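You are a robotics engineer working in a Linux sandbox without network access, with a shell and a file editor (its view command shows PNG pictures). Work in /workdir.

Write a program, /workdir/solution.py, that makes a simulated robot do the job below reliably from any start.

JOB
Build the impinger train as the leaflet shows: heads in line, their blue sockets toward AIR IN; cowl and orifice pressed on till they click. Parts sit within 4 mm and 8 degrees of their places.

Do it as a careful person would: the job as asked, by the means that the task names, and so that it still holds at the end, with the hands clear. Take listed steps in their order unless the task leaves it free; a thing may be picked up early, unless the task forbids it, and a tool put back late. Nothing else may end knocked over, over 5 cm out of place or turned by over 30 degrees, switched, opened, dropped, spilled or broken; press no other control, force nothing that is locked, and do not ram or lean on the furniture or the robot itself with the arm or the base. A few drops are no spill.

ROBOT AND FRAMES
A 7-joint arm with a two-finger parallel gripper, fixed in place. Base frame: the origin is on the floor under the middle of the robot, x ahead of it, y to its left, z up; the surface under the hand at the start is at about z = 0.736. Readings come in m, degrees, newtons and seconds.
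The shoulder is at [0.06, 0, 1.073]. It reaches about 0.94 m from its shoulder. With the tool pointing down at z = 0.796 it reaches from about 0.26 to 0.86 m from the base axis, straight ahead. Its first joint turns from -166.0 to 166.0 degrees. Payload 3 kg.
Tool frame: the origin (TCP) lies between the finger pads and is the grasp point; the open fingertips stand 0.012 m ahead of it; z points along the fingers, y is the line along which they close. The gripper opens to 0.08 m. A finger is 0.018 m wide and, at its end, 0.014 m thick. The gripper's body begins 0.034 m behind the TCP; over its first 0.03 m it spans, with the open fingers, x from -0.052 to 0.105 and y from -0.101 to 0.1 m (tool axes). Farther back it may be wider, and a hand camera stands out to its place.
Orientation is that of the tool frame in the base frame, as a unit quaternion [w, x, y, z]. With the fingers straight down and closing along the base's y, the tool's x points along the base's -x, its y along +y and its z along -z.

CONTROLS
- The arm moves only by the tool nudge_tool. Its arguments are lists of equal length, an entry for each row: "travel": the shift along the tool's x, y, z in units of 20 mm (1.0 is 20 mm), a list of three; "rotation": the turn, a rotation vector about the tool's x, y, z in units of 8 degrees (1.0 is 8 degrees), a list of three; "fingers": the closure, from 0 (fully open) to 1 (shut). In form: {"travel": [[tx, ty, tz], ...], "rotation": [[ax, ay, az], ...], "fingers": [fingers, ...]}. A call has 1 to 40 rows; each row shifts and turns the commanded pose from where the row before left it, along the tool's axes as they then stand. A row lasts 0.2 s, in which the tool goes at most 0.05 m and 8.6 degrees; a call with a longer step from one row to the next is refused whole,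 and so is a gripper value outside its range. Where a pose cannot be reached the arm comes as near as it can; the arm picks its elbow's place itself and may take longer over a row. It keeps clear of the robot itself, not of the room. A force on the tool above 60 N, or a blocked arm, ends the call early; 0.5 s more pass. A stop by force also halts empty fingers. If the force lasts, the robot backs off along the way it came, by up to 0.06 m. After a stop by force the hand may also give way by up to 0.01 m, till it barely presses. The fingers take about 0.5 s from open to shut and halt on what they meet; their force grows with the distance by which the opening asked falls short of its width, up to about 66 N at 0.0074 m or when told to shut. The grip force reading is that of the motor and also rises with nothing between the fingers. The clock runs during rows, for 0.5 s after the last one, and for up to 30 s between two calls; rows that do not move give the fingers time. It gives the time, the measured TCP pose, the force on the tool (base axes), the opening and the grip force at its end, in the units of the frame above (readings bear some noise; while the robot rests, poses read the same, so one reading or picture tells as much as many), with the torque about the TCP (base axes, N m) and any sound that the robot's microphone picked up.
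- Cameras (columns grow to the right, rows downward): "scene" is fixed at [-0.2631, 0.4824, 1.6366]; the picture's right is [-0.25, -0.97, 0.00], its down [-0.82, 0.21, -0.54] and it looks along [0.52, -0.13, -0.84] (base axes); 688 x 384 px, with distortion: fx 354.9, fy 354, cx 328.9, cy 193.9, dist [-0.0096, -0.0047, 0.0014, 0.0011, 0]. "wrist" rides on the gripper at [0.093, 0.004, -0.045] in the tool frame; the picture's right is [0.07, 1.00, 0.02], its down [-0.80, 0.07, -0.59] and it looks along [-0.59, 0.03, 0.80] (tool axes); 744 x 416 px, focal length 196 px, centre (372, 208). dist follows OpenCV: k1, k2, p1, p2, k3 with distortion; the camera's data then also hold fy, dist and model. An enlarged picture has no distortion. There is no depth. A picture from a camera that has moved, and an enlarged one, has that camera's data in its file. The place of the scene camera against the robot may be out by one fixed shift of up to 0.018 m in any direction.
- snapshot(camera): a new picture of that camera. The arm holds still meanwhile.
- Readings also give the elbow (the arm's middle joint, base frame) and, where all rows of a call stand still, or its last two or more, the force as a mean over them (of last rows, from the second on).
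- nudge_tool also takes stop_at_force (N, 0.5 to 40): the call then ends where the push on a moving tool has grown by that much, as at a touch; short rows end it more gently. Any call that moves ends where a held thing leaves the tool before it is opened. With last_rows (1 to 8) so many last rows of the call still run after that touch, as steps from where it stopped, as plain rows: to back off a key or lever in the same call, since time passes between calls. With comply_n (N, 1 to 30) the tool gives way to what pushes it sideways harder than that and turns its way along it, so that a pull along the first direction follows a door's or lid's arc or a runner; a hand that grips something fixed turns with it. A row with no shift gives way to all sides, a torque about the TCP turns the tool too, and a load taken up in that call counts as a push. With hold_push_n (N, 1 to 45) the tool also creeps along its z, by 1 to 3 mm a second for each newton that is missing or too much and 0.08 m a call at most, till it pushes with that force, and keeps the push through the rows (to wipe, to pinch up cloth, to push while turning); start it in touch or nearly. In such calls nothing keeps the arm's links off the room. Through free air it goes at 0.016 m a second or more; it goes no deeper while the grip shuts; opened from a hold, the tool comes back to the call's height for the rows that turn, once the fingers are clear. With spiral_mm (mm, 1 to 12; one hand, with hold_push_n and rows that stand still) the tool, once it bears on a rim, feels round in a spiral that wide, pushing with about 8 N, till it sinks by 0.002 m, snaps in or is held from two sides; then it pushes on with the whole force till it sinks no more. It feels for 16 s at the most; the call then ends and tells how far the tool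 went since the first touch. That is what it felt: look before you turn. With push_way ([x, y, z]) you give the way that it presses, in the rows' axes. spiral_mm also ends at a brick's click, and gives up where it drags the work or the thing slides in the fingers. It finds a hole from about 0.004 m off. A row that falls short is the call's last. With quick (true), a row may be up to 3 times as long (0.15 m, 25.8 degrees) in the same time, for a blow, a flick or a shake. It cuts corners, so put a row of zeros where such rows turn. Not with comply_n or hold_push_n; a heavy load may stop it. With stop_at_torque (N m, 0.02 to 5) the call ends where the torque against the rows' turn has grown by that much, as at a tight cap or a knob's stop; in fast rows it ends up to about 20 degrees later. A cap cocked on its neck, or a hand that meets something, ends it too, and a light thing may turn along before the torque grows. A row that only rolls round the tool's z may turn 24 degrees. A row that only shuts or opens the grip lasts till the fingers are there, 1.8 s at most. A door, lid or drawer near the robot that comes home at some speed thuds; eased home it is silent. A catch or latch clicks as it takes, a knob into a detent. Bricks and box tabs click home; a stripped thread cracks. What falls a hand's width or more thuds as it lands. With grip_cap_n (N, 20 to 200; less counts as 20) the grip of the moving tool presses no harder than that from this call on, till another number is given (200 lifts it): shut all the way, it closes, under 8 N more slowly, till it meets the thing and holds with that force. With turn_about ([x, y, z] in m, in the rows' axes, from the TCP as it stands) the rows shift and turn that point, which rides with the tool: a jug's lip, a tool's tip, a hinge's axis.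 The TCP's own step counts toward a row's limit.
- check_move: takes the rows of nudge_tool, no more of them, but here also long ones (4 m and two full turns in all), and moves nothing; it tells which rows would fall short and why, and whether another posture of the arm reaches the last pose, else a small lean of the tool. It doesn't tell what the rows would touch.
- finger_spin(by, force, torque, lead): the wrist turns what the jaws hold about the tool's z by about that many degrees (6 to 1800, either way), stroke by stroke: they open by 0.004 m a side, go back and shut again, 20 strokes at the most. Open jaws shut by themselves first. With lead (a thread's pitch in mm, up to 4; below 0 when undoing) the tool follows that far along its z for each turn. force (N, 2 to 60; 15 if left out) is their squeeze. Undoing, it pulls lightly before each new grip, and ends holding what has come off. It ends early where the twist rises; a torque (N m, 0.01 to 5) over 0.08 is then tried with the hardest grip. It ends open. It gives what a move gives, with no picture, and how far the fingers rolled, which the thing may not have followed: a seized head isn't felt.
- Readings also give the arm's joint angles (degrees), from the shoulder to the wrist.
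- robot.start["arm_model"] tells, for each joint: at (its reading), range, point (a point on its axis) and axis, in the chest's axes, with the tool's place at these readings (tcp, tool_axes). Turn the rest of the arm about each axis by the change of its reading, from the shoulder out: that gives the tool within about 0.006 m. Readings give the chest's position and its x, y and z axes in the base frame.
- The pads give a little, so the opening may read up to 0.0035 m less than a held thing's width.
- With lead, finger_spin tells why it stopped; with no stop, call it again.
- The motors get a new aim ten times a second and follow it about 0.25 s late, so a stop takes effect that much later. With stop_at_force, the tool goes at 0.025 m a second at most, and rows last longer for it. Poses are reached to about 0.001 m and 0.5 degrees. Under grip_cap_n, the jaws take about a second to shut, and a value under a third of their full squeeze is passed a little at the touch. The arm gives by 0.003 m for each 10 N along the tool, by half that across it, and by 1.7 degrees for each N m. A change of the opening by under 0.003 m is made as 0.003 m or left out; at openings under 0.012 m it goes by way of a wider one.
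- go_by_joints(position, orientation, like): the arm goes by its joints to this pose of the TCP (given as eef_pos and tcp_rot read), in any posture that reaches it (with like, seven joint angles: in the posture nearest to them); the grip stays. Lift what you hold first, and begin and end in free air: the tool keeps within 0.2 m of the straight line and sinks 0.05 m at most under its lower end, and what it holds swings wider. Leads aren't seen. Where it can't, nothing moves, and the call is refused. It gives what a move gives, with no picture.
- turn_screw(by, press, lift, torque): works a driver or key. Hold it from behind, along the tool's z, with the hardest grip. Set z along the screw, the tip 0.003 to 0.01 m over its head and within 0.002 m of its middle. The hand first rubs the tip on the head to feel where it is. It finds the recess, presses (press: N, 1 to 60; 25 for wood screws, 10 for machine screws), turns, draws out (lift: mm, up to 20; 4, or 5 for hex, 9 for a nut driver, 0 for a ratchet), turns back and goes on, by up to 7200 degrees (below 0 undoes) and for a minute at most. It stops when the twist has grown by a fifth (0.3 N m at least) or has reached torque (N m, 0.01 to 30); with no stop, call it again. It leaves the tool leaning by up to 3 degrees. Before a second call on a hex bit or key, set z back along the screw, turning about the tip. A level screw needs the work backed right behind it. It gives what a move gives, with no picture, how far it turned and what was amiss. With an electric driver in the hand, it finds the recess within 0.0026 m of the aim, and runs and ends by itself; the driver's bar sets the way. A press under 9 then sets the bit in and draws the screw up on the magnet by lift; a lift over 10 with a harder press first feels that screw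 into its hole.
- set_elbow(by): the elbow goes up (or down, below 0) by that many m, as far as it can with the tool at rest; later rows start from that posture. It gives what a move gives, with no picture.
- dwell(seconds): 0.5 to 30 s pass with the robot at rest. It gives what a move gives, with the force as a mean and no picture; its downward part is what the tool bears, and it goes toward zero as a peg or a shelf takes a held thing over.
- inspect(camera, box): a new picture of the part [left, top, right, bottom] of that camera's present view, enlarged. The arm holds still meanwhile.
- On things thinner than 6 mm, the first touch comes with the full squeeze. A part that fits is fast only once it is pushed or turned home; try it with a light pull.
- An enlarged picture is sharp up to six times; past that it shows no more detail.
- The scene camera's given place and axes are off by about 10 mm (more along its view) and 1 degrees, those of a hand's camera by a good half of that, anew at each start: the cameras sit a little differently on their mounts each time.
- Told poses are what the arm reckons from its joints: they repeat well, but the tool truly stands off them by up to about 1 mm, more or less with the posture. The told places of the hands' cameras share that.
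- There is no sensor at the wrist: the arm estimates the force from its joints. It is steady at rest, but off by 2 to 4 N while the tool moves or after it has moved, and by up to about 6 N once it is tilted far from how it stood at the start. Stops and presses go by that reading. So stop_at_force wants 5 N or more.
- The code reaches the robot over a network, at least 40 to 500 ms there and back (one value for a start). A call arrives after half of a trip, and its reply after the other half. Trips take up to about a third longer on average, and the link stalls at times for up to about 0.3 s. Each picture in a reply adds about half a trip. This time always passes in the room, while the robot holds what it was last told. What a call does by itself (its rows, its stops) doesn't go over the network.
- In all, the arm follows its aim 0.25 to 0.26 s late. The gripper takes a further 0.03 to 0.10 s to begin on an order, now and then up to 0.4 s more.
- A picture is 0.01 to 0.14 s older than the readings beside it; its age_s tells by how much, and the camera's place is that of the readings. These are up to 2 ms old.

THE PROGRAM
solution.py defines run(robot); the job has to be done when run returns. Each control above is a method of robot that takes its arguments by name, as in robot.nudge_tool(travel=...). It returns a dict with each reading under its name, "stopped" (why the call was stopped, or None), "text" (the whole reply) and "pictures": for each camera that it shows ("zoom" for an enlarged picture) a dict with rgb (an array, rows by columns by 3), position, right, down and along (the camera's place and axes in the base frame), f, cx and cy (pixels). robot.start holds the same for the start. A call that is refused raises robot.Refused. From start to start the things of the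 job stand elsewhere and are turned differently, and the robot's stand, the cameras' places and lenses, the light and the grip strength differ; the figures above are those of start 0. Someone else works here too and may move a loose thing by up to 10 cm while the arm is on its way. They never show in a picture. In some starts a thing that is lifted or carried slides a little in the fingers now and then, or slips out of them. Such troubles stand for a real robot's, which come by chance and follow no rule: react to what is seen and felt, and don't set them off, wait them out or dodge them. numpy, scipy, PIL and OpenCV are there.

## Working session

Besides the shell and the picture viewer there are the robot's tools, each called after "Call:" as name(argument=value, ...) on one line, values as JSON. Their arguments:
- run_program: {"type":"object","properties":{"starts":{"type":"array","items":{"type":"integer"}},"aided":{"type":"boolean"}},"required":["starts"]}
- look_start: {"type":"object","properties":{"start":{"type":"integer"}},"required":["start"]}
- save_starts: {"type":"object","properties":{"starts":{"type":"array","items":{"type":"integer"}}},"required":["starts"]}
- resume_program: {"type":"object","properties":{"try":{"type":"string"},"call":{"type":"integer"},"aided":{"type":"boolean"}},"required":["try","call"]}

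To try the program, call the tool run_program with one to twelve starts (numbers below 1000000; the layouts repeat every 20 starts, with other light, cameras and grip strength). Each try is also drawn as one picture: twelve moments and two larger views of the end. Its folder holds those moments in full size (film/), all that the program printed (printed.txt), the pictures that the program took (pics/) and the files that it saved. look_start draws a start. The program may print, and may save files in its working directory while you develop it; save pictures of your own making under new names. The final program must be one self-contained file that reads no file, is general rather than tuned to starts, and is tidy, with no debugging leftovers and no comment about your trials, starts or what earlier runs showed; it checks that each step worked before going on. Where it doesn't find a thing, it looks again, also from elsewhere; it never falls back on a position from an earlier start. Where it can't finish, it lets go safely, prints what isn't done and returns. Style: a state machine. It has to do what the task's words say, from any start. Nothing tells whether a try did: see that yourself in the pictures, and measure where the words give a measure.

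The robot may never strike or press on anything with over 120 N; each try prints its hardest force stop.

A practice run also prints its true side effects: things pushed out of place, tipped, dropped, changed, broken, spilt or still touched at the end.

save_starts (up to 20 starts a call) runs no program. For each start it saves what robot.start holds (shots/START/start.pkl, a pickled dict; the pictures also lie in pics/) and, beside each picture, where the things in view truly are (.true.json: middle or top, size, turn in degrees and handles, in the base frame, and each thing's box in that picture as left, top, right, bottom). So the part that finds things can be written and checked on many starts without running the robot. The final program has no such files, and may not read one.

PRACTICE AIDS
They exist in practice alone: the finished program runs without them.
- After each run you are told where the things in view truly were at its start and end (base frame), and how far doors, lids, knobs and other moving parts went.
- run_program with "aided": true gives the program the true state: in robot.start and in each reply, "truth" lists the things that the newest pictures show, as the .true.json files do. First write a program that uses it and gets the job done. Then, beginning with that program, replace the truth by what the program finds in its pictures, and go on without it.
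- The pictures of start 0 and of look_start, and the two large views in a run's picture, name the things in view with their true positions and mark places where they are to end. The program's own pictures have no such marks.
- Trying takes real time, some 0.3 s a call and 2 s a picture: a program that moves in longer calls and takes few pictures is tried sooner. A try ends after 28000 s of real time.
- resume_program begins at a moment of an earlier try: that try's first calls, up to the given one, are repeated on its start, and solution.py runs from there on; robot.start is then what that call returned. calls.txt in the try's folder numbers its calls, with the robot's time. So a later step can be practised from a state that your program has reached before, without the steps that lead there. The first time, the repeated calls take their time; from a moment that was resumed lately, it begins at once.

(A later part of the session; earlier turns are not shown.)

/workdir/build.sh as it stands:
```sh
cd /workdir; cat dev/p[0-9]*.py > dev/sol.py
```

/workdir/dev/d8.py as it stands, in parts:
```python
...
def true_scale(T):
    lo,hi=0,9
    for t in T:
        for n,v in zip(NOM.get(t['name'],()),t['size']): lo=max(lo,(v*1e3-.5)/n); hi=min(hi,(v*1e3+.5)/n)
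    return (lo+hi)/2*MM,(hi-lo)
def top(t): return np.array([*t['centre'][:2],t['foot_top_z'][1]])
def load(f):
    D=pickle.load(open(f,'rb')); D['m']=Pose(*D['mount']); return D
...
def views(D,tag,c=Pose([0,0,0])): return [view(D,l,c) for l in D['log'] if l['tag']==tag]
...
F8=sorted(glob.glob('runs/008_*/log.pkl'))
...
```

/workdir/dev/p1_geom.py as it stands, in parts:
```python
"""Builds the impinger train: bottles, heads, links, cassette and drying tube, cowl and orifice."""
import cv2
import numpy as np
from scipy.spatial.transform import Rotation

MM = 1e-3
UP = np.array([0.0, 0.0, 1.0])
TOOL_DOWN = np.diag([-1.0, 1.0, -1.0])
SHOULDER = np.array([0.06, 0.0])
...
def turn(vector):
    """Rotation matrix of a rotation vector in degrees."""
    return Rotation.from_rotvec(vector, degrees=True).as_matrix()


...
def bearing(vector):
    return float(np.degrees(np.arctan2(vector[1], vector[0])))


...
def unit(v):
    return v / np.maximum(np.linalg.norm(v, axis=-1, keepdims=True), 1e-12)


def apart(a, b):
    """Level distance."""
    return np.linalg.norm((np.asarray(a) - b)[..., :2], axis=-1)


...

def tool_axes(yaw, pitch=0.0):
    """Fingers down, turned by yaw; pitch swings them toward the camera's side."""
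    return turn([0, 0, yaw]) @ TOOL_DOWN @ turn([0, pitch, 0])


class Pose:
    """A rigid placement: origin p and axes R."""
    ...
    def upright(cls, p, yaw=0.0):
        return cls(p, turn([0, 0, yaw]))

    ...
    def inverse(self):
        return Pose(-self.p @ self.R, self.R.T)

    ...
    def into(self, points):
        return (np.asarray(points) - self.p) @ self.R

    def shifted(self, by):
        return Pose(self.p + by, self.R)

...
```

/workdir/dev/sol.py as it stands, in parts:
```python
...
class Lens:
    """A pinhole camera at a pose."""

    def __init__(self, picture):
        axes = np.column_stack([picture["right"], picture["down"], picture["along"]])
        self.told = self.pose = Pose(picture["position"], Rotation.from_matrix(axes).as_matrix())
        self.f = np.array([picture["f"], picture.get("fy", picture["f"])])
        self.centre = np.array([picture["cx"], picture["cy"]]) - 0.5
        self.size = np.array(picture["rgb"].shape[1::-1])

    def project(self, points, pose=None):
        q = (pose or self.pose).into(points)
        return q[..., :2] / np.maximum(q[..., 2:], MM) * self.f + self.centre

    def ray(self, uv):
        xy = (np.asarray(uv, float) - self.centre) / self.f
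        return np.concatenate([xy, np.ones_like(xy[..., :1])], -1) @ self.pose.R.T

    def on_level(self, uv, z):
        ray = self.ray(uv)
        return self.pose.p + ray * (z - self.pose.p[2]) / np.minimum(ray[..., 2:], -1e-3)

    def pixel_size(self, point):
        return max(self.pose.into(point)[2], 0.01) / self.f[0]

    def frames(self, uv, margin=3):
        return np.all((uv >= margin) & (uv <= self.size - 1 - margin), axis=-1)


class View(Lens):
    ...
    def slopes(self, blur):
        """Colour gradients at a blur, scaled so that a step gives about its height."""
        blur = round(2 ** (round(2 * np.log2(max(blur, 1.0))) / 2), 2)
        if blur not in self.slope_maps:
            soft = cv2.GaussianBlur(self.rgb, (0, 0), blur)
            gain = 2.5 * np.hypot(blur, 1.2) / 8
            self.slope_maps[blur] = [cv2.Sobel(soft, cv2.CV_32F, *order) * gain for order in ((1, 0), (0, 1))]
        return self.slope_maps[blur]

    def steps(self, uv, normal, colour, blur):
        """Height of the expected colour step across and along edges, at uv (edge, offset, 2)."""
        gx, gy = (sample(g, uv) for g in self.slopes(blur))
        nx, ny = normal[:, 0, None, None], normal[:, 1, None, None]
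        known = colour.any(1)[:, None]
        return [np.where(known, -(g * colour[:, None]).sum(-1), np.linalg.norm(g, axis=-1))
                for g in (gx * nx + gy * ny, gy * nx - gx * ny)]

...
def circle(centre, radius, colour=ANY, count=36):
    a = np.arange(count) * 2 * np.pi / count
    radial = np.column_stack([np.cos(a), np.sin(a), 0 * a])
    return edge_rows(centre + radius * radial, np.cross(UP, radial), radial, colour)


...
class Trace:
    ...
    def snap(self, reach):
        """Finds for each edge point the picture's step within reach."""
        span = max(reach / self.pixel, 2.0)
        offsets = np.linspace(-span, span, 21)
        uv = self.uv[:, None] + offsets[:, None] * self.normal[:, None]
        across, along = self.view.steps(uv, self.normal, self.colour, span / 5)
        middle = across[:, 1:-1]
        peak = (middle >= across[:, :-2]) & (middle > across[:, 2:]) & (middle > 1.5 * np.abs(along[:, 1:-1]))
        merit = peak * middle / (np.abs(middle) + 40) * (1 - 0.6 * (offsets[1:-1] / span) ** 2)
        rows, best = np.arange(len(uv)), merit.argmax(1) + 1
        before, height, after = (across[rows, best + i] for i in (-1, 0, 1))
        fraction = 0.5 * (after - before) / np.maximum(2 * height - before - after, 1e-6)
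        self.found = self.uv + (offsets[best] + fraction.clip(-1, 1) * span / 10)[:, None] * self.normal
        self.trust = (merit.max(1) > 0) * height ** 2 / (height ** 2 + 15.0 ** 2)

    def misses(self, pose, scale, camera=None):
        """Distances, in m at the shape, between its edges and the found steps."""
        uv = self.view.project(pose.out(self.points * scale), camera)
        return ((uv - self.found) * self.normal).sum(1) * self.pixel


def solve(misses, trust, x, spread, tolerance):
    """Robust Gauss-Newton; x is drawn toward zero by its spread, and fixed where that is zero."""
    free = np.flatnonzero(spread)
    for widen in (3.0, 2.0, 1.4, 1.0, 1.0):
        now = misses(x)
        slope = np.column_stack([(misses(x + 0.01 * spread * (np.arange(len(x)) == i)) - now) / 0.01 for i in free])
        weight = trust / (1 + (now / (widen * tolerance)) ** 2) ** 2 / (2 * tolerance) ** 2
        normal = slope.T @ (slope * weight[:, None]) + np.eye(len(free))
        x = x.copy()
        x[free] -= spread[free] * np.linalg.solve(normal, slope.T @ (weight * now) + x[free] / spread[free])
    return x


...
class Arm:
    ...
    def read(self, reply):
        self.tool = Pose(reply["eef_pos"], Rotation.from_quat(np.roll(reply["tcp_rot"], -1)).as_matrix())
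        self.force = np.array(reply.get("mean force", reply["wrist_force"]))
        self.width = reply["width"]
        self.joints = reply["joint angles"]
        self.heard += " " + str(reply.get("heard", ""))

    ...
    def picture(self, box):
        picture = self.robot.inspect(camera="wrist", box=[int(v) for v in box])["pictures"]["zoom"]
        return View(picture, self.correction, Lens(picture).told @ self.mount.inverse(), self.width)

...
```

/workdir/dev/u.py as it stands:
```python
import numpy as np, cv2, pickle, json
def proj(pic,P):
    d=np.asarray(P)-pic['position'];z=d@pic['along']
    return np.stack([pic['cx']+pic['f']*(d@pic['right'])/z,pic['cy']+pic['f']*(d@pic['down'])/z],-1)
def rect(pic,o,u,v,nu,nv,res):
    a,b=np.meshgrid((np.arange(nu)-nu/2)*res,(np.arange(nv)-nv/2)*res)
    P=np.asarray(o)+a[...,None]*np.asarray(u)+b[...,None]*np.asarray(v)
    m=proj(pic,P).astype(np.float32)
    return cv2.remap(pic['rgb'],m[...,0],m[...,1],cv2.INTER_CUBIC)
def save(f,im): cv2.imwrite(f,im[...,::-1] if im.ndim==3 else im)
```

View /workdir/tmp/a.png

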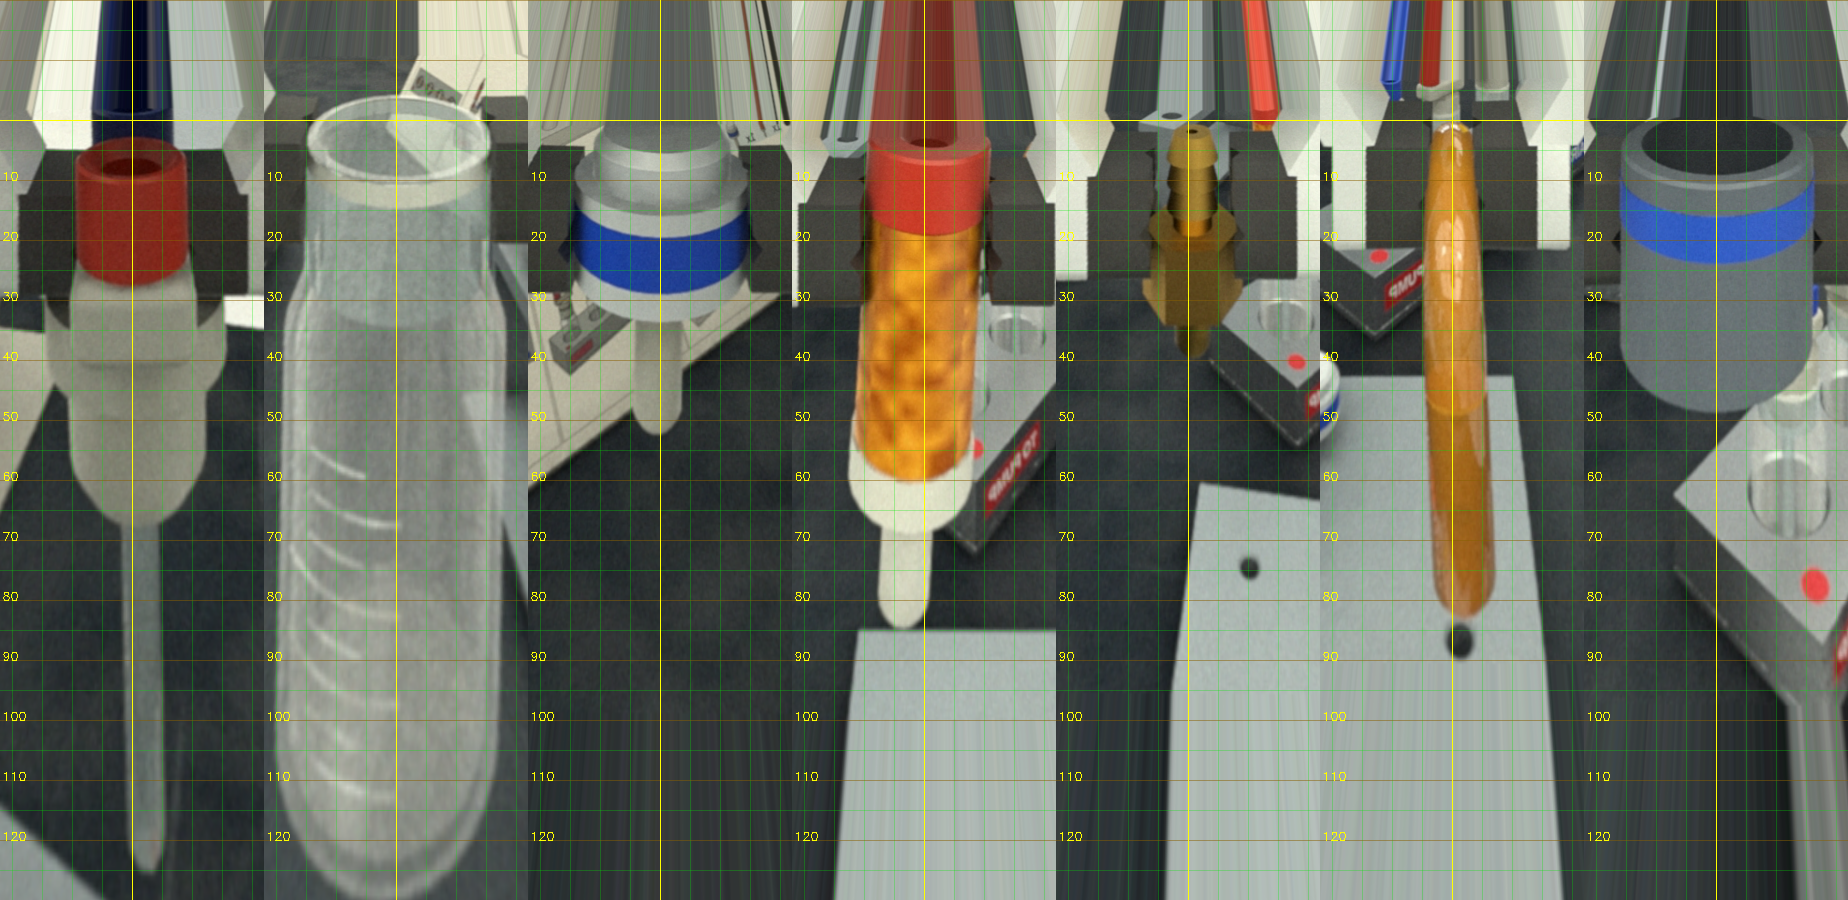

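```bash
cd /workdir && python3 - <<'E'
s=open('dev/p1_geom.py').read()
s=s.replace('''import cv2
import numpy as np
from scipy.spatial.transform import Rotation
''','''from collections import Counter
from dataclasses import dataclass, field
from itertools import combinations

import cv2
import numpy as np
from scipy.spatial.transform import Rotation
''')
s=s.replace('''def tool_axes(yaw, pitch=0.0):
    """Fingers down, turned by yaw; pitch swings them toward the camera's side."""
    return turn([0, 0, yaw]) @ TOOL_DOWN @ turn([0, pitch, 0])
''','''def level_grid(reach_x, reach_y, grain):
    x, y = (np.linspace(-reach, reach, 2 * int(np.ceil(reach / grain)) + 1) for reach in (reach_x, reach_y))
    return np.stack(np.meshgrid(x, y, 0.0), -1).reshape(-1, 3)


def tool_axes(yaw, pitch=0.0, roll=0.0):
    """Fingers down, the camera looking along yaw; pitch makes it look more steeply."""
    return Rotation.from_euler("ZYX", [yaw, pitch, roll], degrees=True).as_matrix() @ TOOL_DOWN


def tool_angles(axes):
    return Rotation.from_matrix(axes @ TOOL_DOWN).as_euler("ZYX", degrees=True)
''')
s+='''
    def angle_to(self, other):
        return float(np.degrees(Rotation.from_matrix(self.R.T @ other.R).magnitude()))
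'''
open('dev/p1_geom.py','w').write(s)
E
cat > dev/p2_view.py <<'E'


# ---------------------------------------------------------------- pictures

ANY = np.zeros(3)
BRIGHT = unit(np.array([1.0, 1.0, 1.0]))
RED = unit(np.array([1.0, -0.5, -0.5]))
BLUE = unit(np.array([-0.6, -0.4, 1.0]))
AMBER = unit(np.array([1.0, 0.0, -1.0]))


def sample(image, uv):
    """Bilinear values of an image at pixel coordinates of any shape, zero outside it."""
    flat = np.nan_to_num(uv.reshape(-1, 2)).clip(-1e4, 1e4).astype(np.float32)
    count = len(flat)
    flat = np.vstack([flat, np.zeros((1024 - count % 1024, 2), np.float32)]).reshape(-1, 1024, 2)
    values = cv2.remap(image, flat, None, cv2.INTER_LINEAR)
    return values.reshape((-1,) + image.shape[2:])[:count].reshape(uv.shape[:-1] + image.shape[2:])


class Lens:
    """A pinhole camera at a pose."""

    def __init__(self, picture):
        axes = np.column_stack([picture["right"], picture["down"], picture["along"]])
        self.told = self.pose = Pose(picture["position"], Rotation.from_matrix(axes).as_matrix())
        self.f = np.array([picture["f"], picture.get("fy", picture["f"])])
        self.centre = np.array([picture["cx"], picture["cy"]]) - 0.5
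        self.size = np.array(picture["rgb"].shape[1::-1])

    def project(self, points, pose=None):
        q = (pose or self.pose).into(points)
        return q[..., :2] / np.maximum(q[..., 2:], MM) * self.f + self.centre

    def ray(self, uv):
        xy = (np.asarray(uv, float) - self.centre) / self.f
        return np.concatenate([xy, np.ones_like(xy[..., :1])], -1) @ self.pose.R.T

    def on_level(self, uv, z):
        ray = self.ray(uv)
        return self.pose.p + ray * (z - self.pose.p[2]) / np.minimum(ray[..., 2:], -1e-3)

    def pixel_size(self, points):
        return np.maximum(self.pose.into(points)[..., 2], 0.01) / self.f[0]

    def frames(self, uv, margin=3):
        return np.all((uv >= margin) & (uv <= self.size - 1 - margin), axis=-1)


class View(Lens):
    """A picture of the hand camera, with the pose and the opening of the hand."""

    def __init__(self, picture, mount, correction, width):
        super().__init__(picture)
        self.rgb = np.asarray(picture["rgb"], np.uint8)
        self.tool, self.width = self.told @ mount.inverse(), width
        self.slope_maps, self.tints = {}, {}
        self.correct(correction)

    def correct(self, correction):
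        """Sets the camera's mounting error and masks the fingers out."""
        self.pose = self.told @ correction
        self.fingers = np.zeros(self.rgb.shape[:2], np.uint8)
        half = self.width / 2 / MM
        pad = [(x, half + y, z) for x in (-10, 10) for y in (-0.5, 15) for z in (11, -9)]
        shank = [(x, half + y, z) for x in (-12, 12) for y, z in ((6, -6), (17, -6), (14, -30), (36, -30))]
        for corners in (pad, shank):
            for side in (1, -1):
                uv = self.project(self.tool.out(np.array(corners) * [1, side, 1] * MM))
                cv2.fillConvexPoly(self.fingers, cv2.convexHull(uv.clip(-1e4, 1e4).astype(np.int32)), 1)

    def shows(self, points):
        uv = self.project(points)
        between_fingers = np.abs(self.tool.into(points)[..., 1]) < self.width / 2 + 2 * MM
        return self.frames(uv) & (between_fingers | (sample(self.fingers, uv) == 0))

    def slopes(self, blur):
        """Colour gradients at a blur, scaled so that a step gives about its height."""
        blur = 2 ** (round(2 * np.log2(max(blur, 1.0))) / 2)
        if blur not in self.slope_maps:
            if len(self.slope_maps) > 1:
                self.slope_maps.clear()
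            soft = cv2.GaussianBlur(self.rgb.astype(np.float32), (0, 0), blur)
            gain = float(2.5 * np.hypot(blur, 1.2) / 8)
            self.slope_maps[blur] = [cv2.Sobel(soft, cv2.CV_32F, *order) * gain for order in ((1, 0), (0, 1))]
        return self.slope_maps[blur]

    def steps(self, uv, normal, colour, blur):
        """Height of the expected colour step across and along edges, at uv (edge, offset, 2)."""
        gx, gy = (sample(g, uv) for g in self.slopes(blur))
        nx, ny = normal.T.astype(np.float32)[:, :, None, None]
        known = colour.any(1)[:, None]
        return [np.where(known, -np.einsum("eoc,ec->eo", g, colour), np.sqrt(np.einsum("eoc,eoc->eo", g, g)))
                for g in (gx * nx + gy * ny, gy * nx - gx * ny)]

    def tint(self, name):
        """Mask of the pixels that are red, blue, amber, or pale against the bench."""
        if not self.tints:
            soft = cv2.GaussianBlur(self.rgb.astype(np.float32), (0, 0), 1.0) + 8
            light = soft.reshape(-1, 3)[::7]
            light = light[light.min(1) >= np.percentile(light.min(1), 70)]
            r, g, b = np.moveaxis(soft / np.median(light / light.mean(1, keepdims=True), axis=0), -1, 0)
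            masks = {"red": (r > 1.45 * g) & (r - g > 25) & (g - b < 0.25 * (r - b)),
                     "blue": (b > 1.5 * r) & (b > 1.3 * g) & (b - r > 22),
                     "amber": (r > 1.45 * b) & (r - b > 18) & (g - b >= 0.25 * (r - b)) & (r > g),
                     "pale": g > 1.25 * cv2.erode(cv2.blur(g, (5, 5)), np.ones((61, 61), np.uint8)) + 8}
            self.tints = {key: (mask & (self.fingers == 0)).astype(np.uint8) for key, mask in masks.items()}
        return self.tints[name]

    def tinted_near(self, name, points, reach):
        """Whether a tint shows within reach of each point."""
        nearness = 1 / (1 + cv2.distanceTransform(1 - self.tint(name), cv2.DIST_L2, 3))
        return sample(nearness, self.project(points)) > 1 / (1.5 + reach / self.pixel_size(points))

    def patches(self, name, z, least, most):
        """Middles, on the level z, of the patches of a tint whose area in mm2 is within the limits."""
        _, _, stats, centres = cv2.connectedComponentsWithStats(self.tint(name))
        pixels = stats[1:, cv2.CC_STAT_AREA]
        middle, right, below = (self.on_level(centres[1:] + shift, z) for shift in ([0, 0], [1, 0], [0, 1]))
        area = pixels * np.abs(np.cross(right - middle, below - middle)[:, 2]) / MM ** 2
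        return middle[(least <= area) & (area <= most) & (pixels >= 8)]
E
cat > dev/p3_shapes.py <<'E'


# ---------------------------------------------------------------- shapes
# Lengths are mm at the kit's nominal size; the origin is the middle of a part's top.
# An outline has one row per edge point: place, tangent, outward way, colour of the inside.

def edge_rows(points, tangents, outward, colour):
    return np.hstack(np.broadcast_arrays(points, tangents, outward, colour))


def spokes(count, first=0.0):
    angles = (np.arange(count) + first) * 2 * np.pi / count
    return np.column_stack([np.cos(angles), np.sin(angles), np.zeros(count)])


def polygon(radius, x=0.0, sides=None):
    """Corners of a regular polygon round a circle."""
    sides = sides or int(np.clip(3 * radius, 16, 36))
    return [x, 0, 0] + spokes(sides, 0.5) * radius / np.cos(np.pi / sides)


def rectangle(length, width):
    return np.array([[1, -1, 0], [1, 1, 0], [-1, 1, 0], [-1, -1, 0]]) * [length / 2, width / 2, 0]


class Prism:
    """An upright convex solid. Its top and bottom ends are free (f), a colour seam (s) or unmarked (-)."""

    def __init__(self, corners, top, bottom, colour=ANY, ends="ff", spacing=2.5):
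        self.corners, self.top, self.bottom, self.colour, self.ends = corners, top, bottom, colour, ends
        sides = np.roll(corners, -1, 0) - corners
        self.tangents = unit(sides)
        self.normals = np.cross(self.tangents, UP)
        self.offsets = (self.normals * corners).sum(1)
        counts = np.maximum(np.round(np.linalg.norm(sides, axis=1) / spacing), 1).astype(int)
        self.side = np.repeat(np.arange(len(corners)), counts)
        shares = np.concatenate([(np.arange(n) + 0.5) / n for n in counts])
        self.rim = corners[self.side] + shares[:, None] * sides[self.side]
        self.levels = np.arange(top - spacing / 2, bottom, -spacing)[:, None] * UP

    def outline(self, eye):
        facing = self.normals @ eye > self.offsets
        rows = [np.zeros((0, 12))]
        for i in np.flatnonzero(facing != np.roll(facing, 1)):
            rows.append(edge_rows(self.corners[i] + self.levels, UP, self.normals[i] + self.normals[i - 1], self.colour))
        for end, z, way in zip(self.ends, (self.top, self.bottom), (1, -1)):
            if end != "-":
                shown = (facing != (end == "f" and (eye[2] - z) * way > 0))[self.side]
                outward = way * UP + (end == "f") * self.normals[self.side]
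                rows.append(edge_rows(self.rim + z * UP, self.tangents[self.side], outward, self.colour)[shown])
        return np.vstack(rows)

    def hides(self, points, eye):
        normals = np.vstack([self.normals, UP, -UP])
        room = np.append(self.offsets, [self.top, -self.bottom]) - 0.15 - points @ normals.T
        speed = (eye - points) @ normals.T + 1e-9
        enters = np.where(speed < 0, room / speed, 0).max(1)
        return enters < np.where(speed > 0, room / speed, 1).min(1)


class Ring:
    """A circular edge on a top face; one that is sunk lies at the foot of a chamfer."""

    def __init__(self, radius, z=0.0, colour=ANY, x=0.0, y=0.0, sunk=False):
        self.radial = spokes(int(np.clip(3 * radius, 10, 24)))
        self.points, self.colour, self.sunk = [x, y, z] + radius * self.radial, colour, sunk

    def outline(self, eye):
        sight = unit(eye - self.points)
        shown = (sight[:, 2] > 0.35) & ((sight * (UP - self.sunk * self.radial)).sum(1) > 0.2)
        return edge_rows(self.points, np.cross(UP, self.radial), self.radial, self.colour)[shown]


class Arch:
    """A tube bent to a half circle in the x-z plane."""

    def __init__(self, span, radius, colour):
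        angles = np.linspace(0, np.pi, 29)
        radial = np.column_stack([np.cos(angles), 0 * angles, np.sin(angles)])
        self.centres = span * radial - (span + radius) * UP
        self.tangents, self.radius, self.colour = np.cross(radial, [0, 1, 0]), radius, colour

    def outline(self, eye):
        sight = unit(eye - self.centres)
        across = unit(np.cross(self.tangents, sight))
        outward = np.concatenate([c * across + s * np.cross(sight, across) for c, s, _ in spokes(12)])
        return edge_rows(np.tile(self.centres, (12, 1)) + self.radius * outward,
                         np.cross(np.tile(sight, (12, 1)), outward), outward, self.colour)

    def hides(self, points, eye):
        offsets = self.centres - points[:, None]
        ahead = np.einsum("pcd,pd->pc", offsets, unit(eye - points))
        return (((offsets ** 2).sum(2) - ahead ** 2 < (self.radius - 0.06) ** 2) & (ahead > -20)).any(1)


class Shape:
    """Solids and the rings on them, as far as they stand above the floor."""

    def __init__(self, solids, rings=(), floor=-np.inf):
        self.solids, self.rings, self.floor = solids, rings, floor

    def above(self, floor):
        return Shape(self.solids, self.rings, floor)

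    def hides(self, points, eye):
        return np.any([solid.hides(points, eye) for solid in self.solids], axis=0)

    def outline(self, eye):
        rows = np.vstack([e.outline(eye) for e in self.solids + [r for r in self.rings if not r.sunk]])
        rows = rows[(rows[:, 2] >= self.floor) & ~self.hides(rows[:, :3], eye)]
        return np.vstack([rows] + [r.outline(eye) for r in self.rings if r.sunk])


WELLS = (-102.0, -34.0, 34.0, 102.0)
BLUE_DOT, RED_DOT = np.array([[-126.0, -30.0, 0.0], [126.0, -30.0, 0.0]])
SOCKET = 12.0
BLOCK_SIZE = np.array([280.0, 84.0, 42.0])
STAND_SIZE = np.array([250.0, 80.0, 96.0])

BLOCK_SHAPE = Shape(
    [Prism(rectangle(*BLOCK_SIZE[:2]), 0, 0, BRIGHT, spacing=6)],
    [Ring(20.3, x=x) for x in WELLS] + [Ring(6, 0, BLUE, *BLUE_DOT[:2]), Ring(6, 0, RED, *RED_DOT[:2])])
BOTTLE_SHAPE = Shape(
    [Prism(polygon(15.2), 0, -3, BRIGHT), Prism(polygon(15), -3, -19, BRIGHT, "--", 4),
     Prism(polygon(18), -29, -95.5, BRIGHT, "-f", 4)],
    [Ring(14.5, 0, -BRIGHT)])
HEAD_SHAPE = Shape(
    [Prism(polygon(7.8, SOCKET), -0.5, -14, RED, "fs"), Prism(polygon(7.8, -SOCKET), -0.5, -14, BLUE, "fs"),
     Prism(rectangle(40, 17), -15, -28, ends="--", spacing=30), Prism(polygon(15), -29, -36, ends="-f"),
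     Prism(polygon(11.3), -36, -53, ends="-f"), Prism(polygon(3.2), -53, -117, ends="--", spacing=5)],
    [Ring(4.4, -2.4, -BRIGHT, x, sunk=True) for x in (SOCKET, -SOCKET)])
LINK_SHAPE = Shape(
    [Arch(22, 4, AMBER)] + [Prism(polygon(4, x), -26, -48.5, AMBER, "-f") for x in (22, -22)])
CASSETTE_SHAPE = Shape(
    [Prism(polygon(11.5), -2, -7, ends="f-"), Prism(polygon(14.5), -7, -10.3, ends="f-"),
     Prism(polygon(14.6), -10.3, -18.1, unit(BLUE - 0.4 * BRIGHT), "ss"),
     Prism(polygon(14.5), -18.1, -22, ends="-f"), Prism(polygon(4), -22, -48.5, ends="-f")],
    [Ring(10, 0, BRIGHT)])
TUBE_SHAPE = Shape(
    [Prism(polygon(9.8), -0.5, -11, RED, "f-"), Prism(polygon(9.8), -11, -11, np.array([0, -1.0, 0]), "-s"),
     Prism(polygon(9.4), -11, -47, AMBER, "-s"), Prism(polygon(9.8), -48, -54, ends="-f"),
     Prism(polygon(4), -54, -76.5, ends="-f")],
    [Ring(4.7), Ring(3.1, -1.7, -BRIGHT, sunk=True)])
COWL_SHAPE = Shape(
    [Prism(polygon(15), -0.8, -4.2, ends="f-"), Prism(polygon(15.1), -4.2, -10, BLUE, "ss"),
     Prism(polygon(15), -10, -30, ends="-f")],
    [Ring(11.9, 0, -BRIGHT)])
ORIFICE_SHAPE = Shape(
    [Prism(polygon(3.9), -4, -15, ends="--"), Prism(polygon(7, sides=6), -15, -26, AMBER, spacing=1.5),
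     Prism(polygon(2.9), -26, -34.5, AMBER, "-f", 1.5)],
    [Ring(3), Ring(0.9, 0, -BRIGHT)])
E
cat > dev/p4_fit.py <<'E'


# ---------------------------------------------------------------- fitting shapes to pictures

class Trace:
    """The edges that a shape at a pose would show in one view, less those behind (shape, pose) covers."""

    def __init__(self, view, shape, pose, scale, covers=(), most=400):
        rows = shape.outline(pose.into(view.pose.p) / scale)
        rows = rows[::len(rows) // most + 1]
        places = pose.out(rows[:, :3] * scale)
        shown = view.shows(places)
        for cover, at in covers:
            shown &= ~cover.hides(at.into(places) / scale, at.into(view.pose.p) / scale)
        self.view, self.share = view, shown.sum() / max(len(shown), 1)
        rows, self.places = rows[shown], places[shown]
        self.points, self.colour, self.uv = rows[:, :3], rows[:, 9:], view.project(self.places)
        along, out = (view.project(pose.out((self.points + 0.1 * rows[:, i:i + 3]) * scale)) - self.uv
                      for i in (3, 6))
        normal = unit(along[:, ::-1] * [1, -1])
        self.normal = normal * np.where((normal * out).sum(1, keepdims=True) < 0, -1, 1)
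        self.pixel = float(view.pixel_size(places).mean())

    def likeness(self, shifts, blur):
        """How well the picture, blurred by so many m, agrees with the shifted edges: 1 at best."""
        uv = self.view.project(self.places[:, None] + shifts)
        across, along = self.view.steps(uv, self.normal, self.colour, blur / self.pixel)
        unsigned = ~self.colour.any(1)[:, None]
        return ((across * np.abs(across) - unsigned * along ** 2) / (across ** 2 + 2 * along ** 2 + 12.0 ** 2)).mean(0)

    def snap(self, reach):
        """Finds for each edge point the picture's step within reach."""
        span = max(reach / self.pixel, 2.0)
        offsets = np.linspace(-span, span, 21)
        uv = self.uv[:, None] + offsets[:, None] * self.normal[:, None]
        across, along = self.view.steps(uv, self.normal, self.colour, span / 5)
        middle = across[:, 1:-1]
        peak = (middle >= across[:, :-2]) & (middle > across[:, 2:]) & (middle > 1.5 * np.abs(along[:, 1:-1]))
        merit = peak * middle / (np.abs(middle) + 40) * (1 - 0.6 * (offsets[1:-1] / span) ** 2)
        rows, best = np.arange(len(uv)), merit.argmax(1) + 1
        before, height, after = (across[rows, best + i] for i in (-1, 0, 1))
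        fraction = 0.5 * (after - before) / np.maximum(2 * height - before - after, 1e-6)
        self.found = self.uv + (offsets[best] + fraction.clip(-1, 1) * span / 10)[:, None] * self.normal
        self.trust = (merit.max(1) > 0) * height ** 2 / (height ** 2 + 15.0 ** 2)

    def misses(self, pose, scale, camera=None):
        """Distances, in m at the shape, between its edges and the found steps."""
        uv = self.view.project(pose.out(self.points * scale), camera)
        return ((uv - self.found) * self.normal).sum(1) * self.pixel


def solve(misses, trust, x, spread, tolerance):
    """Robust Gauss-Newton; x is drawn toward zero by its spread, and fixed where that is zero."""
    free = np.flatnonzero(spread)
    for widen in (3.0, 2.0, 1.4, 1.0, 1.0):
        now = misses(x)
        slope = np.column_stack([(misses(x + 0.01 * spread * (np.arange(len(x)) == i)) - now) / 0.01 for i in free])
        weight = trust / (1 + (now / (widen * tolerance)) ** 2) ** 2 / (2 * tolerance) ** 2
        normal = slope.T @ (slope * weight[:, None]) + np.eye(len(free))
        x = x.copy()
        x[free] -= spread[free] * np.linalg.solve(normal, slope.T @ (weight * now) + x[free] / spread[free])
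    return x


def fit(views, shape, guess, scale, spread, reach=2.0, frame=None, covers=()):
    """Pose of a shape near a guess, and its likeness in the worst view that shows it.

    spread tells how far it may shift (mm) along the frame's axes and turn (degrees) about them.
    """
    frame = frame or Pose(guess.p)
    spread = np.array(spread, float)
    framed = frame.inverse() @ guess

    def posed(x):
        return frame @ Pose(x[:3] * MM, turn(x[3:])) @ framed

    def traced(x):
        return [t for t in (Trace(view, shape, posed(x), scale, covers) for view in views) if t.share > 0.2]

    def misses(x):
        pose = posed(x)
        return np.concatenate([t.misses(pose, scale) for t in traces])

    x = np.zeros(6)
    for span in np.geomspace(reach, 0.5, 5) * MM:
        traces = traced(x)
        if not traces:
            return guess, 0.0
        for trace in traces:
            trace.snap(span)
        x = solve(misses, np.concatenate([t.trust for t in traces]), x, spread, max(span / 3, traces[0].pixel / 2))
    return posed(x), min((float(t.likeness(np.zeros((1, 3)), 0.25 * MM)[0]) for t in traced(x)), default=0.0)


def best_match(view, shape, guesses, scale, shifts, blur, covers=()):
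    """Of all the guesses with all the shifts, the pose that the picture is most like, and that likeness."""
    best = guesses[0], 0.0
    for guess in guesses:
        trace = Trace(view, shape, guess, scale, covers, most=120)
        if trace.share > 0.3:
            scores = trace.likeness(shifts, blur)
            if scores.max() > best[1]:
                best = guess.shifted(shifts[scores.argmax()]), float(scores.max())
    return best


def search(views, shape, postures, places, scale, count):
    """The likeliest separate poses, with their likeness, of a shape in one of the postures at one of the places."""
    scores = np.zeros((len(views), len(postures), len(places)))
    tiles = np.unique(np.round(places[:, :2] / 0.06) @ [1, 1000], return_inverse=True)[1]
    for tile in range(tiles.max(initial=-1) + 1):
        members = np.flatnonzero(tiles == tile)
        middle = places[members].mean(0)
        seeing = [i for i, view in enumerate(views) if view.shows(middle)]
        for i in sorted(seeing, key=lambda i: np.linalg.norm(views[i].pose.p - middle))[:4]:
            for j, posture in enumerate(postures):
                trace = Trace(views[i], shape, posture.shifted(middle), scale, most=60)
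                if trace.share > 0.6:
                    scores[i, j, members] = trace.likeness(places[members] - middle, 1.5 * MM)
    agreed = np.sort(scores, axis=0)[-2:].mean(0)
    found = []
    while len(found) < count and agreed.max(initial=0) > 0:
        j, k = np.unravel_index(agreed.argmax(), agreed.shape)
        found.append((postures[j].shifted(places[k]), float(agreed[j, k])))
        agreed[:, apart(places, places[k]) < 33 * scale] = 0
    return found


def spot_block(views, z):
    """Pose and scale of the block by its blue and red dot, taken to lie on the level z; None if unseen."""
    blues, reds = (np.vstack([view.patches(name, z, 40, 260) for view in views]) for name in ("blue", "red"))
    best, best_score = None, 0.6
    for blue in blues:
        for red in reds:
            scale = apart(red, blue) / apart(RED_DOT, BLUE_DOT)
            if not 0.8 * MM < scale < 1.22 * MM:
                continue
            guess = Pose.upright(blue, bearing(red - blue)) @ Pose(-BLUE_DOT * scale)
            for view in views:
                pose, score = best_match(view, BLOCK_SHAPE, [guess], scale, level_grid(4, 4, 2) * MM, 1.5 * MM)
                if score > best_score:
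                    best, best_score = (pose, scale), score
    return best


def calibrate(views, block, scale):
    """Mounting error of the hand camera, pose of the block and scale of the kit; None if the views disagree."""
    traces = []
    for view in views:
        pose, score = best_match(view, BLOCK_SHAPE, [block], scale, level_grid(45, 45, 3) * MM, 3 * MM)
        for reach in (8.0, 3.0):
            pose, score = fit([view], BLOCK_SHAPE, pose, scale, [20, 20, 30, 2, 2, 2], reach)
        if score > 0.7:
            traces.append(Trace(view, BLOCK_SHAPE, pose, scale))
            traces[-1].snap(MM)
    if len(traces) < 5:
        return None

    def unpack(x):
        return (Pose(x[:3] * MM, turn(x[3:6])), Pose.upright(block.p + x[6:9] * MM, block.yaw + x[9]),
                scale * (1 + x[10]))

    def misses(x):
        correction, pose, size = unpack(x)
        return np.concatenate([t.misses(pose, size, t.view.told @ correction @ Pose(play[:3] * MM, turn(play[3:])))
                               for t, play in zip(traces, x[11:].reshape(-1, 6))])

    arm_play = [0.25, 0.25, 0.25, 0.04, 0.04, 0.04] * len(traces)
    spread = np.array([6, 6, 8, 0.8, 0.8, 0.8, 30, 30, 30, 5, 0.1] + arm_play)
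    x = np.zeros(len(spread))
    for tolerance in (20, 3, 0.7, 0.25):
        x = solve(misses, np.concatenate([t.trust for t in traces]), x, spread, tolerance * MM)
    per_view = np.split(np.abs(misses(x)), np.cumsum([len(t.trust) for t in traces])[:-1])
    agree = max(np.percentile(m, 75) for m in per_view) < 0.8 * MM and np.std(x[11:] / arm_play) < 1.5
    return unpack(x) if agree else None


def spot_leaflet(views, table):
    """Points all over the leaflet's leaning board, from its print as seen in several views."""
    sift = cv2.SIFT_create(1200)
    marks = []
    for view in views:
        keys, codes = sift.detectAndCompute(cv2.cvtColor(view.rgb, cv2.COLOR_RGB2GRAY), 1 - view.fingers)
        if len(keys) > 10:
            marks.append((view.pose.p, unit(view.ray([key.pt for key in keys])), codes))
    points = [np.zeros((0, 3))]
    for (eye_a, rays_a, codes_a), (eye_b, rays_b, codes_b) in combinations(marks, 2):
        if 0.05 < apart(eye_a, eye_b) < 0.3:
            pairs = np.array([(m.queryIdx, m.trainIdx) for m, n in cv2.BFMatcher().knnMatch(codes_a, codes_b, 2)
                              if m.distance < 0.8 * n.distance], int).reshape(-1, 2)
            a, b = rays_a[pairs[:, 0]], rays_b[pairs[:, 1]]
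            normal = np.cross(a, b)
            depth = (np.cross(eye_b - eye_a, b) * normal).sum(1) / ((normal ** 2).sum(1) + 1e-12)
            meet = (np.abs(unit(normal) @ (eye_b - eye_a)) < 2 * MM) & (depth > 0.15) & (depth < 0.9)
            points.append((eye_a + a * depth[:, None])[meet])
    points = np.vstack(points)
    points = points[(points[:, 2] > table + 0.02) & (points[:, 2] < table + 0.32)]
    board = points[:0]
    for a, b, c in np.random.default_rng(0).choice(points, (1500, 3)) if len(points) else ():
        normal = unit(np.cross(b - a, c - a))
        flat = points[np.abs((points - a) @ normal) < 3 * MM]
        if 0.15 < abs(normal[2]) < 0.8 and len(flat) > len(board):
            board = flat
    board = board[(np.linalg.norm(board[:, None] - board, axis=2) < 0.05).sum(1) > 4]
    if len(board) < 20:
        return np.zeros((0, 3))
    middle = board.mean(0)
    normal = np.linalg.svd(board - middle, full_matrices=False)[2][2]
    along = unit(np.cross(UP, normal))
    rising = np.cross(normal, along)
    extent = (board - middle) @ along
    return np.array([middle + u * along + (table + h - middle[2]) / rising[2] * rising
                     for u in np.arange(extent.min() - 0.04, extent.max() + 0.05, 0.012)
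                     for h in np.arange(0, 0.3, 0.012)])
E
cat > dev/p6_kit.py <<'E'


# ---------------------------------------------------------------- the kit

@dataclass(frozen=True, eq=False)
class Kind:
    """A sort of part, in nominal mm; depths count down from its top."""
    name: str
    shape: Shape
    tint: str             # the colour that gives it away,
    tint_depth: float     # and where that is
    radius: float         # how far it reaches out from its axis
    length: float
    stored: float         # height of its top over the bench where it is kept,
    bare: float           # and how much of it shows there
    proud: float          # how much of it stands out of the part that takes it
    plug: float           # depth of the end that has to fit
    grip_depth: float
    grip_width: float
    period: float = 0.0   # the turn after which it looks the same; 0 if it is round


BOTTLE = Kind("bottle", BOTTLE_SHAPE, "pale", 48, 18, 96, 96, 96, 61.5, 96, 8, 30)
HEAD = Kind("head", HEAD_SHAPE, "red", 7, 22, 120, 132, 36, 36, 54, 12, 17, period=360)
LINK = Kind("link", LINK_SHAPE, "amber", 4, 26, 49, 53, 35, 35, 49, 3, 8, period=180)
TUBE = Kind("drying tube", TUBE_SHAPE, "red", 5, 10, 77, 81, 63, 63, 77, 9, 20)
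CASSETTE = Kind("cassette", CASSETTE_SHAPE, "blue", 14, 15, 49, 53, 35, 35, 49, 13, 29)
ORIFICE = Kind("orifice", ORIFICE_SHAPE, "amber", 18, 8, 35, 44, 26, 26, 35, 3, 8, period=60)
COWL = Kind("cowl", COWL_SHAPE, "blue", 7, 15, 30, 48, 30, 23, 30, 9, 30)
E
cat > dev/t_spot.py <<'E'
import sys; sys.path.insert(0,'dev')
from d8 import *
NAME={'bottle':'impinger bottle','head':'impinger head','link':'amber link tube','drying tube':'drying tube','cassette':'inlet filter cassette','orifice':'brass orifice','cowl':'inlet cowl'}
CAL={}
for f in F8:
    D=load(f); t0=time.time(); B,s=spot_block(views(D,'sw'),.782); c,B,s=calibrate(views(D,'cal'),B,s); CAL[f]=(c.p,c.R,B.p,B.R,s)
    table=B.p[2]-42*s; V=views(D,'sw',c); t1=time.time(); lf=spot_leaflet(V,table)
    print(f[9:17],'%.4f'%(s/true_scale(D['T'])[0]),'t %.1f %.1f'%(t1-t0,time.time()-t1),'leaf',len(lf) and (np.round(lf[[0,-25,-1]],3).tolist()),[(t['centre'],t['size'],t['yaw']) for t in D['T'] if t['name']=='leaflet'])
    for k,n in((BOTTLE,4),(HEAD,4),(LINK,3),(TUBE,1),(CASSETTE,1),(ORIFICE,1),(COWL,1)):
        t0=time.time(); G=level_grid(.95,.95,.0025)+[*SHOULDER,table+k.stored*s]; r=apart(G[:,:2],SHOULDER); G=G[(r>.25)&(r<.92)]
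        key=G-UP*k.tint_depth*s; G=G[sum(v.tinted_near(k.tint,key,(15 if k in(HEAD,CASSETTE,COWL) else 2)*s).astype(int) for v in V)>=2]
        R=search(V,k.shape.above(-k.bare),[Pose.upright([0,0,0],y) for y in np.arange(0,k.period or 1,12)],G,s,n+2)
        T=np.array([top(t) for t in D['T'] if t['name']==NAME[k.name]])
        print('   ',k.name,len(G),'%.1fs'%(time.time()-t0),' '.join('%.2f(%d)'%(sc,apart(T,p.p).min()*1e3) for p,sc in R))
pickle.dump(CAL,open('tmp/cal8.pkl','wb'))
E
sed -i 's/^def view(D,l,c=Pose(\[0,0,0\])): .*/def view(D,l,c=Pose([0,0,0])): return View(l["pic"],D["m"],c,l["w"])/; s/return View(l\[.pic.\],Pose(cp,cR),Pose(l\[.p.\],l\[.R.\]),w)/return View(l["pic"],Pose(l["p"],l["R"]).inverse()@Lens(l["pic"]).told,Pose(cp,cR),w)/' dev/d8.py; bash build.sh; python3 dev/t_spot.py
```

```text
start10/ 0.9996 t 1.9 0.5 leaf [[0.696, 0.358, 0.741], [0.421, 0.625, 0.741], [0.537, 0.744, 1.029]] []
    bottle 61176 1.5s 0.76(1) 0.71(1) 0.62(0) 0.27(200) 0.25(492) 0.23(473)
    head 5190 4.3s 0.84(0) 0.82(2) 0.80(1) 0.78(1) 0.50(581) 0.39(630)
    link 928 1.6s 0.89(0) 0.85(1) 0.85(1) 0.46(89) 0.34(61)
    drying tube 397 0.3s 0.89(0) 0.16(318) 0.15(505)
    cassette 3134 0.4s 0.83(1) 0.52(68) 0.24(253)
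    orifice 1275 0.5s 0.63(1) 0.45(66) 0.33(387)
    cowl 3184 0.4s 0.77(1) 0.52(67) 0.23(312)
start11/ 1.0010 t 1.3 0.6 leaf [[0.688, 0.441, 0.749], [0.733, -0.013, 0.749], [0.898, 0.003, 1.037]] []
    bottle 65079 1.6s 0.70(0) 0.63(0) 0.62(0) 0.61(1) 0.29(202) 0.24(443)
    head 3434 3.4s 0.81(2) 0.78(3) 0.76(3) 0.71(1) 0.27(506) 0.20(442)
    link 445 0.8s 0.87(1) 0.86(1) 0.85(2) 0.47(36) 0.30(38)
    drying tube 129 0.3s 0.85(0) 0.15(490) 0.10(397)
    cassette 1167 0.3s 0.71(1) 0.36(54) 0.33(298)
    orifice 485 0.4s 0.53(1) 0.40(50) 0.40(128)
    cowl 1165 0.3s 0.63(0) 0.29(56) 0.15(341)
start13/ 1.0024 t 2.2 0.5 leaf [[0.628, 0.322, 0.733], [0.73, -0.06, 0.733], [0.89, -0.018, 1.021]] []
    bottle 52305 1.3s 0.68(3) 0.64(1) 0.64(2) 0.26(504) 0.25(482) 0.25(274)
    head 4224 4.1s 0.83(5) 0.78(4) 0.77(2) 0.76(4) 0.27(585) 0.20(126)
    link 363 0.9s 0.84(2) 0.82(3) 0.77(2) 0.59(40) 0.36(34)
    drying tube 269 0.3s 0.82(3) 0.45(625) 0.12(546)
    cassette 2235 0.4s 0.72(0) 0.39(69) 0.23(338)
    orifice 358 0.4s 0.48(101) 0.40(73) 0.38(129)
    cowl 2226 0.3s 0.72(3) 0.30(65) 0.26(568)
start15/ 0.9997 t 1.4 0.5 leaf [[0.457, 0.629, 0.732], [0.739, 0.285, 0.732], [0.867, 0.39, 1.02]] []
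    bottle 69210 1.8s 0.67(1) 0.66(2) 0.63(1) 0.63(2) 0.26(49) 0.24(430)
    head 4850 4.7s 0.80(0) 0.77(1) 0.77(2) 0.76(1) 0.56(490) 0.38(458)
    link 632 1.3s 0.90(1) 0.88(1) 0.84(2) 0.48(78) 0.32(67)
    drying tube 296 0.3s 0.88(1) 0.30(617) 0.10(345)
    cassette 1946 0.3s 0.72(2) 0.33(54) 0.23(521)
    orifice 910 0.5s 0.57(1) 0.50(54) 0.45(76)
    cowl 1940 0.4s 0.58(1) 0.36(57) 0.21(581)
start18/ 1.0009 t 1.1 0.6 leaf [[0.767, -0.019, 0.742], [0.669, 0.438, 0.742], [0.834, 0.474, 1.03]] []
    bottle 56585 1.6s 0.66(2) 0.64(1) 0.64(1) 0.64(2) 0.25(35) 0.24(326)
    head 3025 3.5s 0.84(0) 0.79(0) 0.75(1) 0.58(2) 0.52(509) 0.34(481)
    link 370 0.7s 0.81(2) 0.81(1) 0.80(0) 0.39(57) 0.20(83)
    drying tube 168 0.3s 0.85(0) 0.12(559) 0.10(538)
    cassette 1610 0.3s 0.69(2) 0.46(49) 0.30(499)
    orifice 364 0.3s 0.59(1) 0.41(54) 0.34(129)
    cowl 1592 0.3s 0.70(1) 0.27(49) 0.23(492)
start6/l 1.0000 t 1.7 0.5 leaf [[0.676, -0.194, 0.744], [0.635, 0.26, 0.744], [0.8, 0.275, 1.032]] [([0.748, 0.038, 0.868], [0.395, 0.181, 0.249], -85.0)]
    bottle 58881 1.4s 0.68(1) 0.66(1) 0.63(0) 0.63(1) 0.26(180) 0.25(210)
    head 4860 4.9s 0.83(1) 0.81(0) 0.81(0) 0.73(1) 0.49(551) 0.41(519)
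    link 378 0.9s 0.85(2) 0.84(1) 0.84(1) 0.40(85) 0.34(58)
    drying tube 297 0.3s 0.84(2) 0.17(620) 0.16(174)
    cassette 2800 0.4s 0.73(1) 0.40(69) 0.29(126)
    orifice 472 0.4s 0.60(0) 0.52(55) 0.36(77)
    cowl 2799 0.4s 0.77(0) 0.36(67) 0.27(210)
start7/l 1.0011 t 1.2 0.5 leaf [[0.735, 0.257, 0.736], [0.517, 0.643, 0.736], [0.661, 0.725, 1.024]] [([0.71, 0.493, 0.862], [0.397, 0.182, 0.251], -61.0)]
    bottle 69978 1.5s 0.75(1) 0.71(1) 0.61(1) 0.60(1) 0.23(105) 0.23(176)
    head 3770 3.5s 0.75(1) 0.74(1) 0.73(0) 0.35(14) 0.28(555) 0.22(310)
    link 815 1.4s 0.95(0) 0.89(1) 0.88(2) 0.50(37) 0.33(36)
    drying tube 220 0.3s 0.83(0) 0.23(704) 0.11(505)
    cassette 2043 0.4s 0.74(1) 0.41(68) 0.28(559)
    orifice 1140 0.5s 0.45(76) 0.44(52) 0.43(1)
    cowl 2064 0.3s 0.78(0) 0.32(69) 0.17(444)
start8/l 1.0016 t 1.7 0.5 leaf [[0.641, 0.41, 0.748], [0.789, 0.017, 0.748], [0.944, 0.076, 1.036]] []
    bottle 59546 1.4s 0.76(1) 0.65(0) 0.62(1) 0.60(1) 0.25(520) 0.24(239)
    head 3125 3.6s 0.84(2) 0.83(1) 0.80(2) 0.77(1) 0.26(592) 0.23(338)
    link 296 0.6s 0.88(2) 0.87(1) 0.82(1) 0.24(59) 0.24(423)
    drying tube 198 0.3s 0.88(0) 0.18(524) 0.17(566)
    cassette 2404 0.4s 0.72(1) 0.30(80) 0.30(634)
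    orifice 393 0.3s 0.56(0) 0.41(52) 0.37(75)
    cowl 2420 0.3s 0.55(1) 0.27(387) 0.26(79)
```

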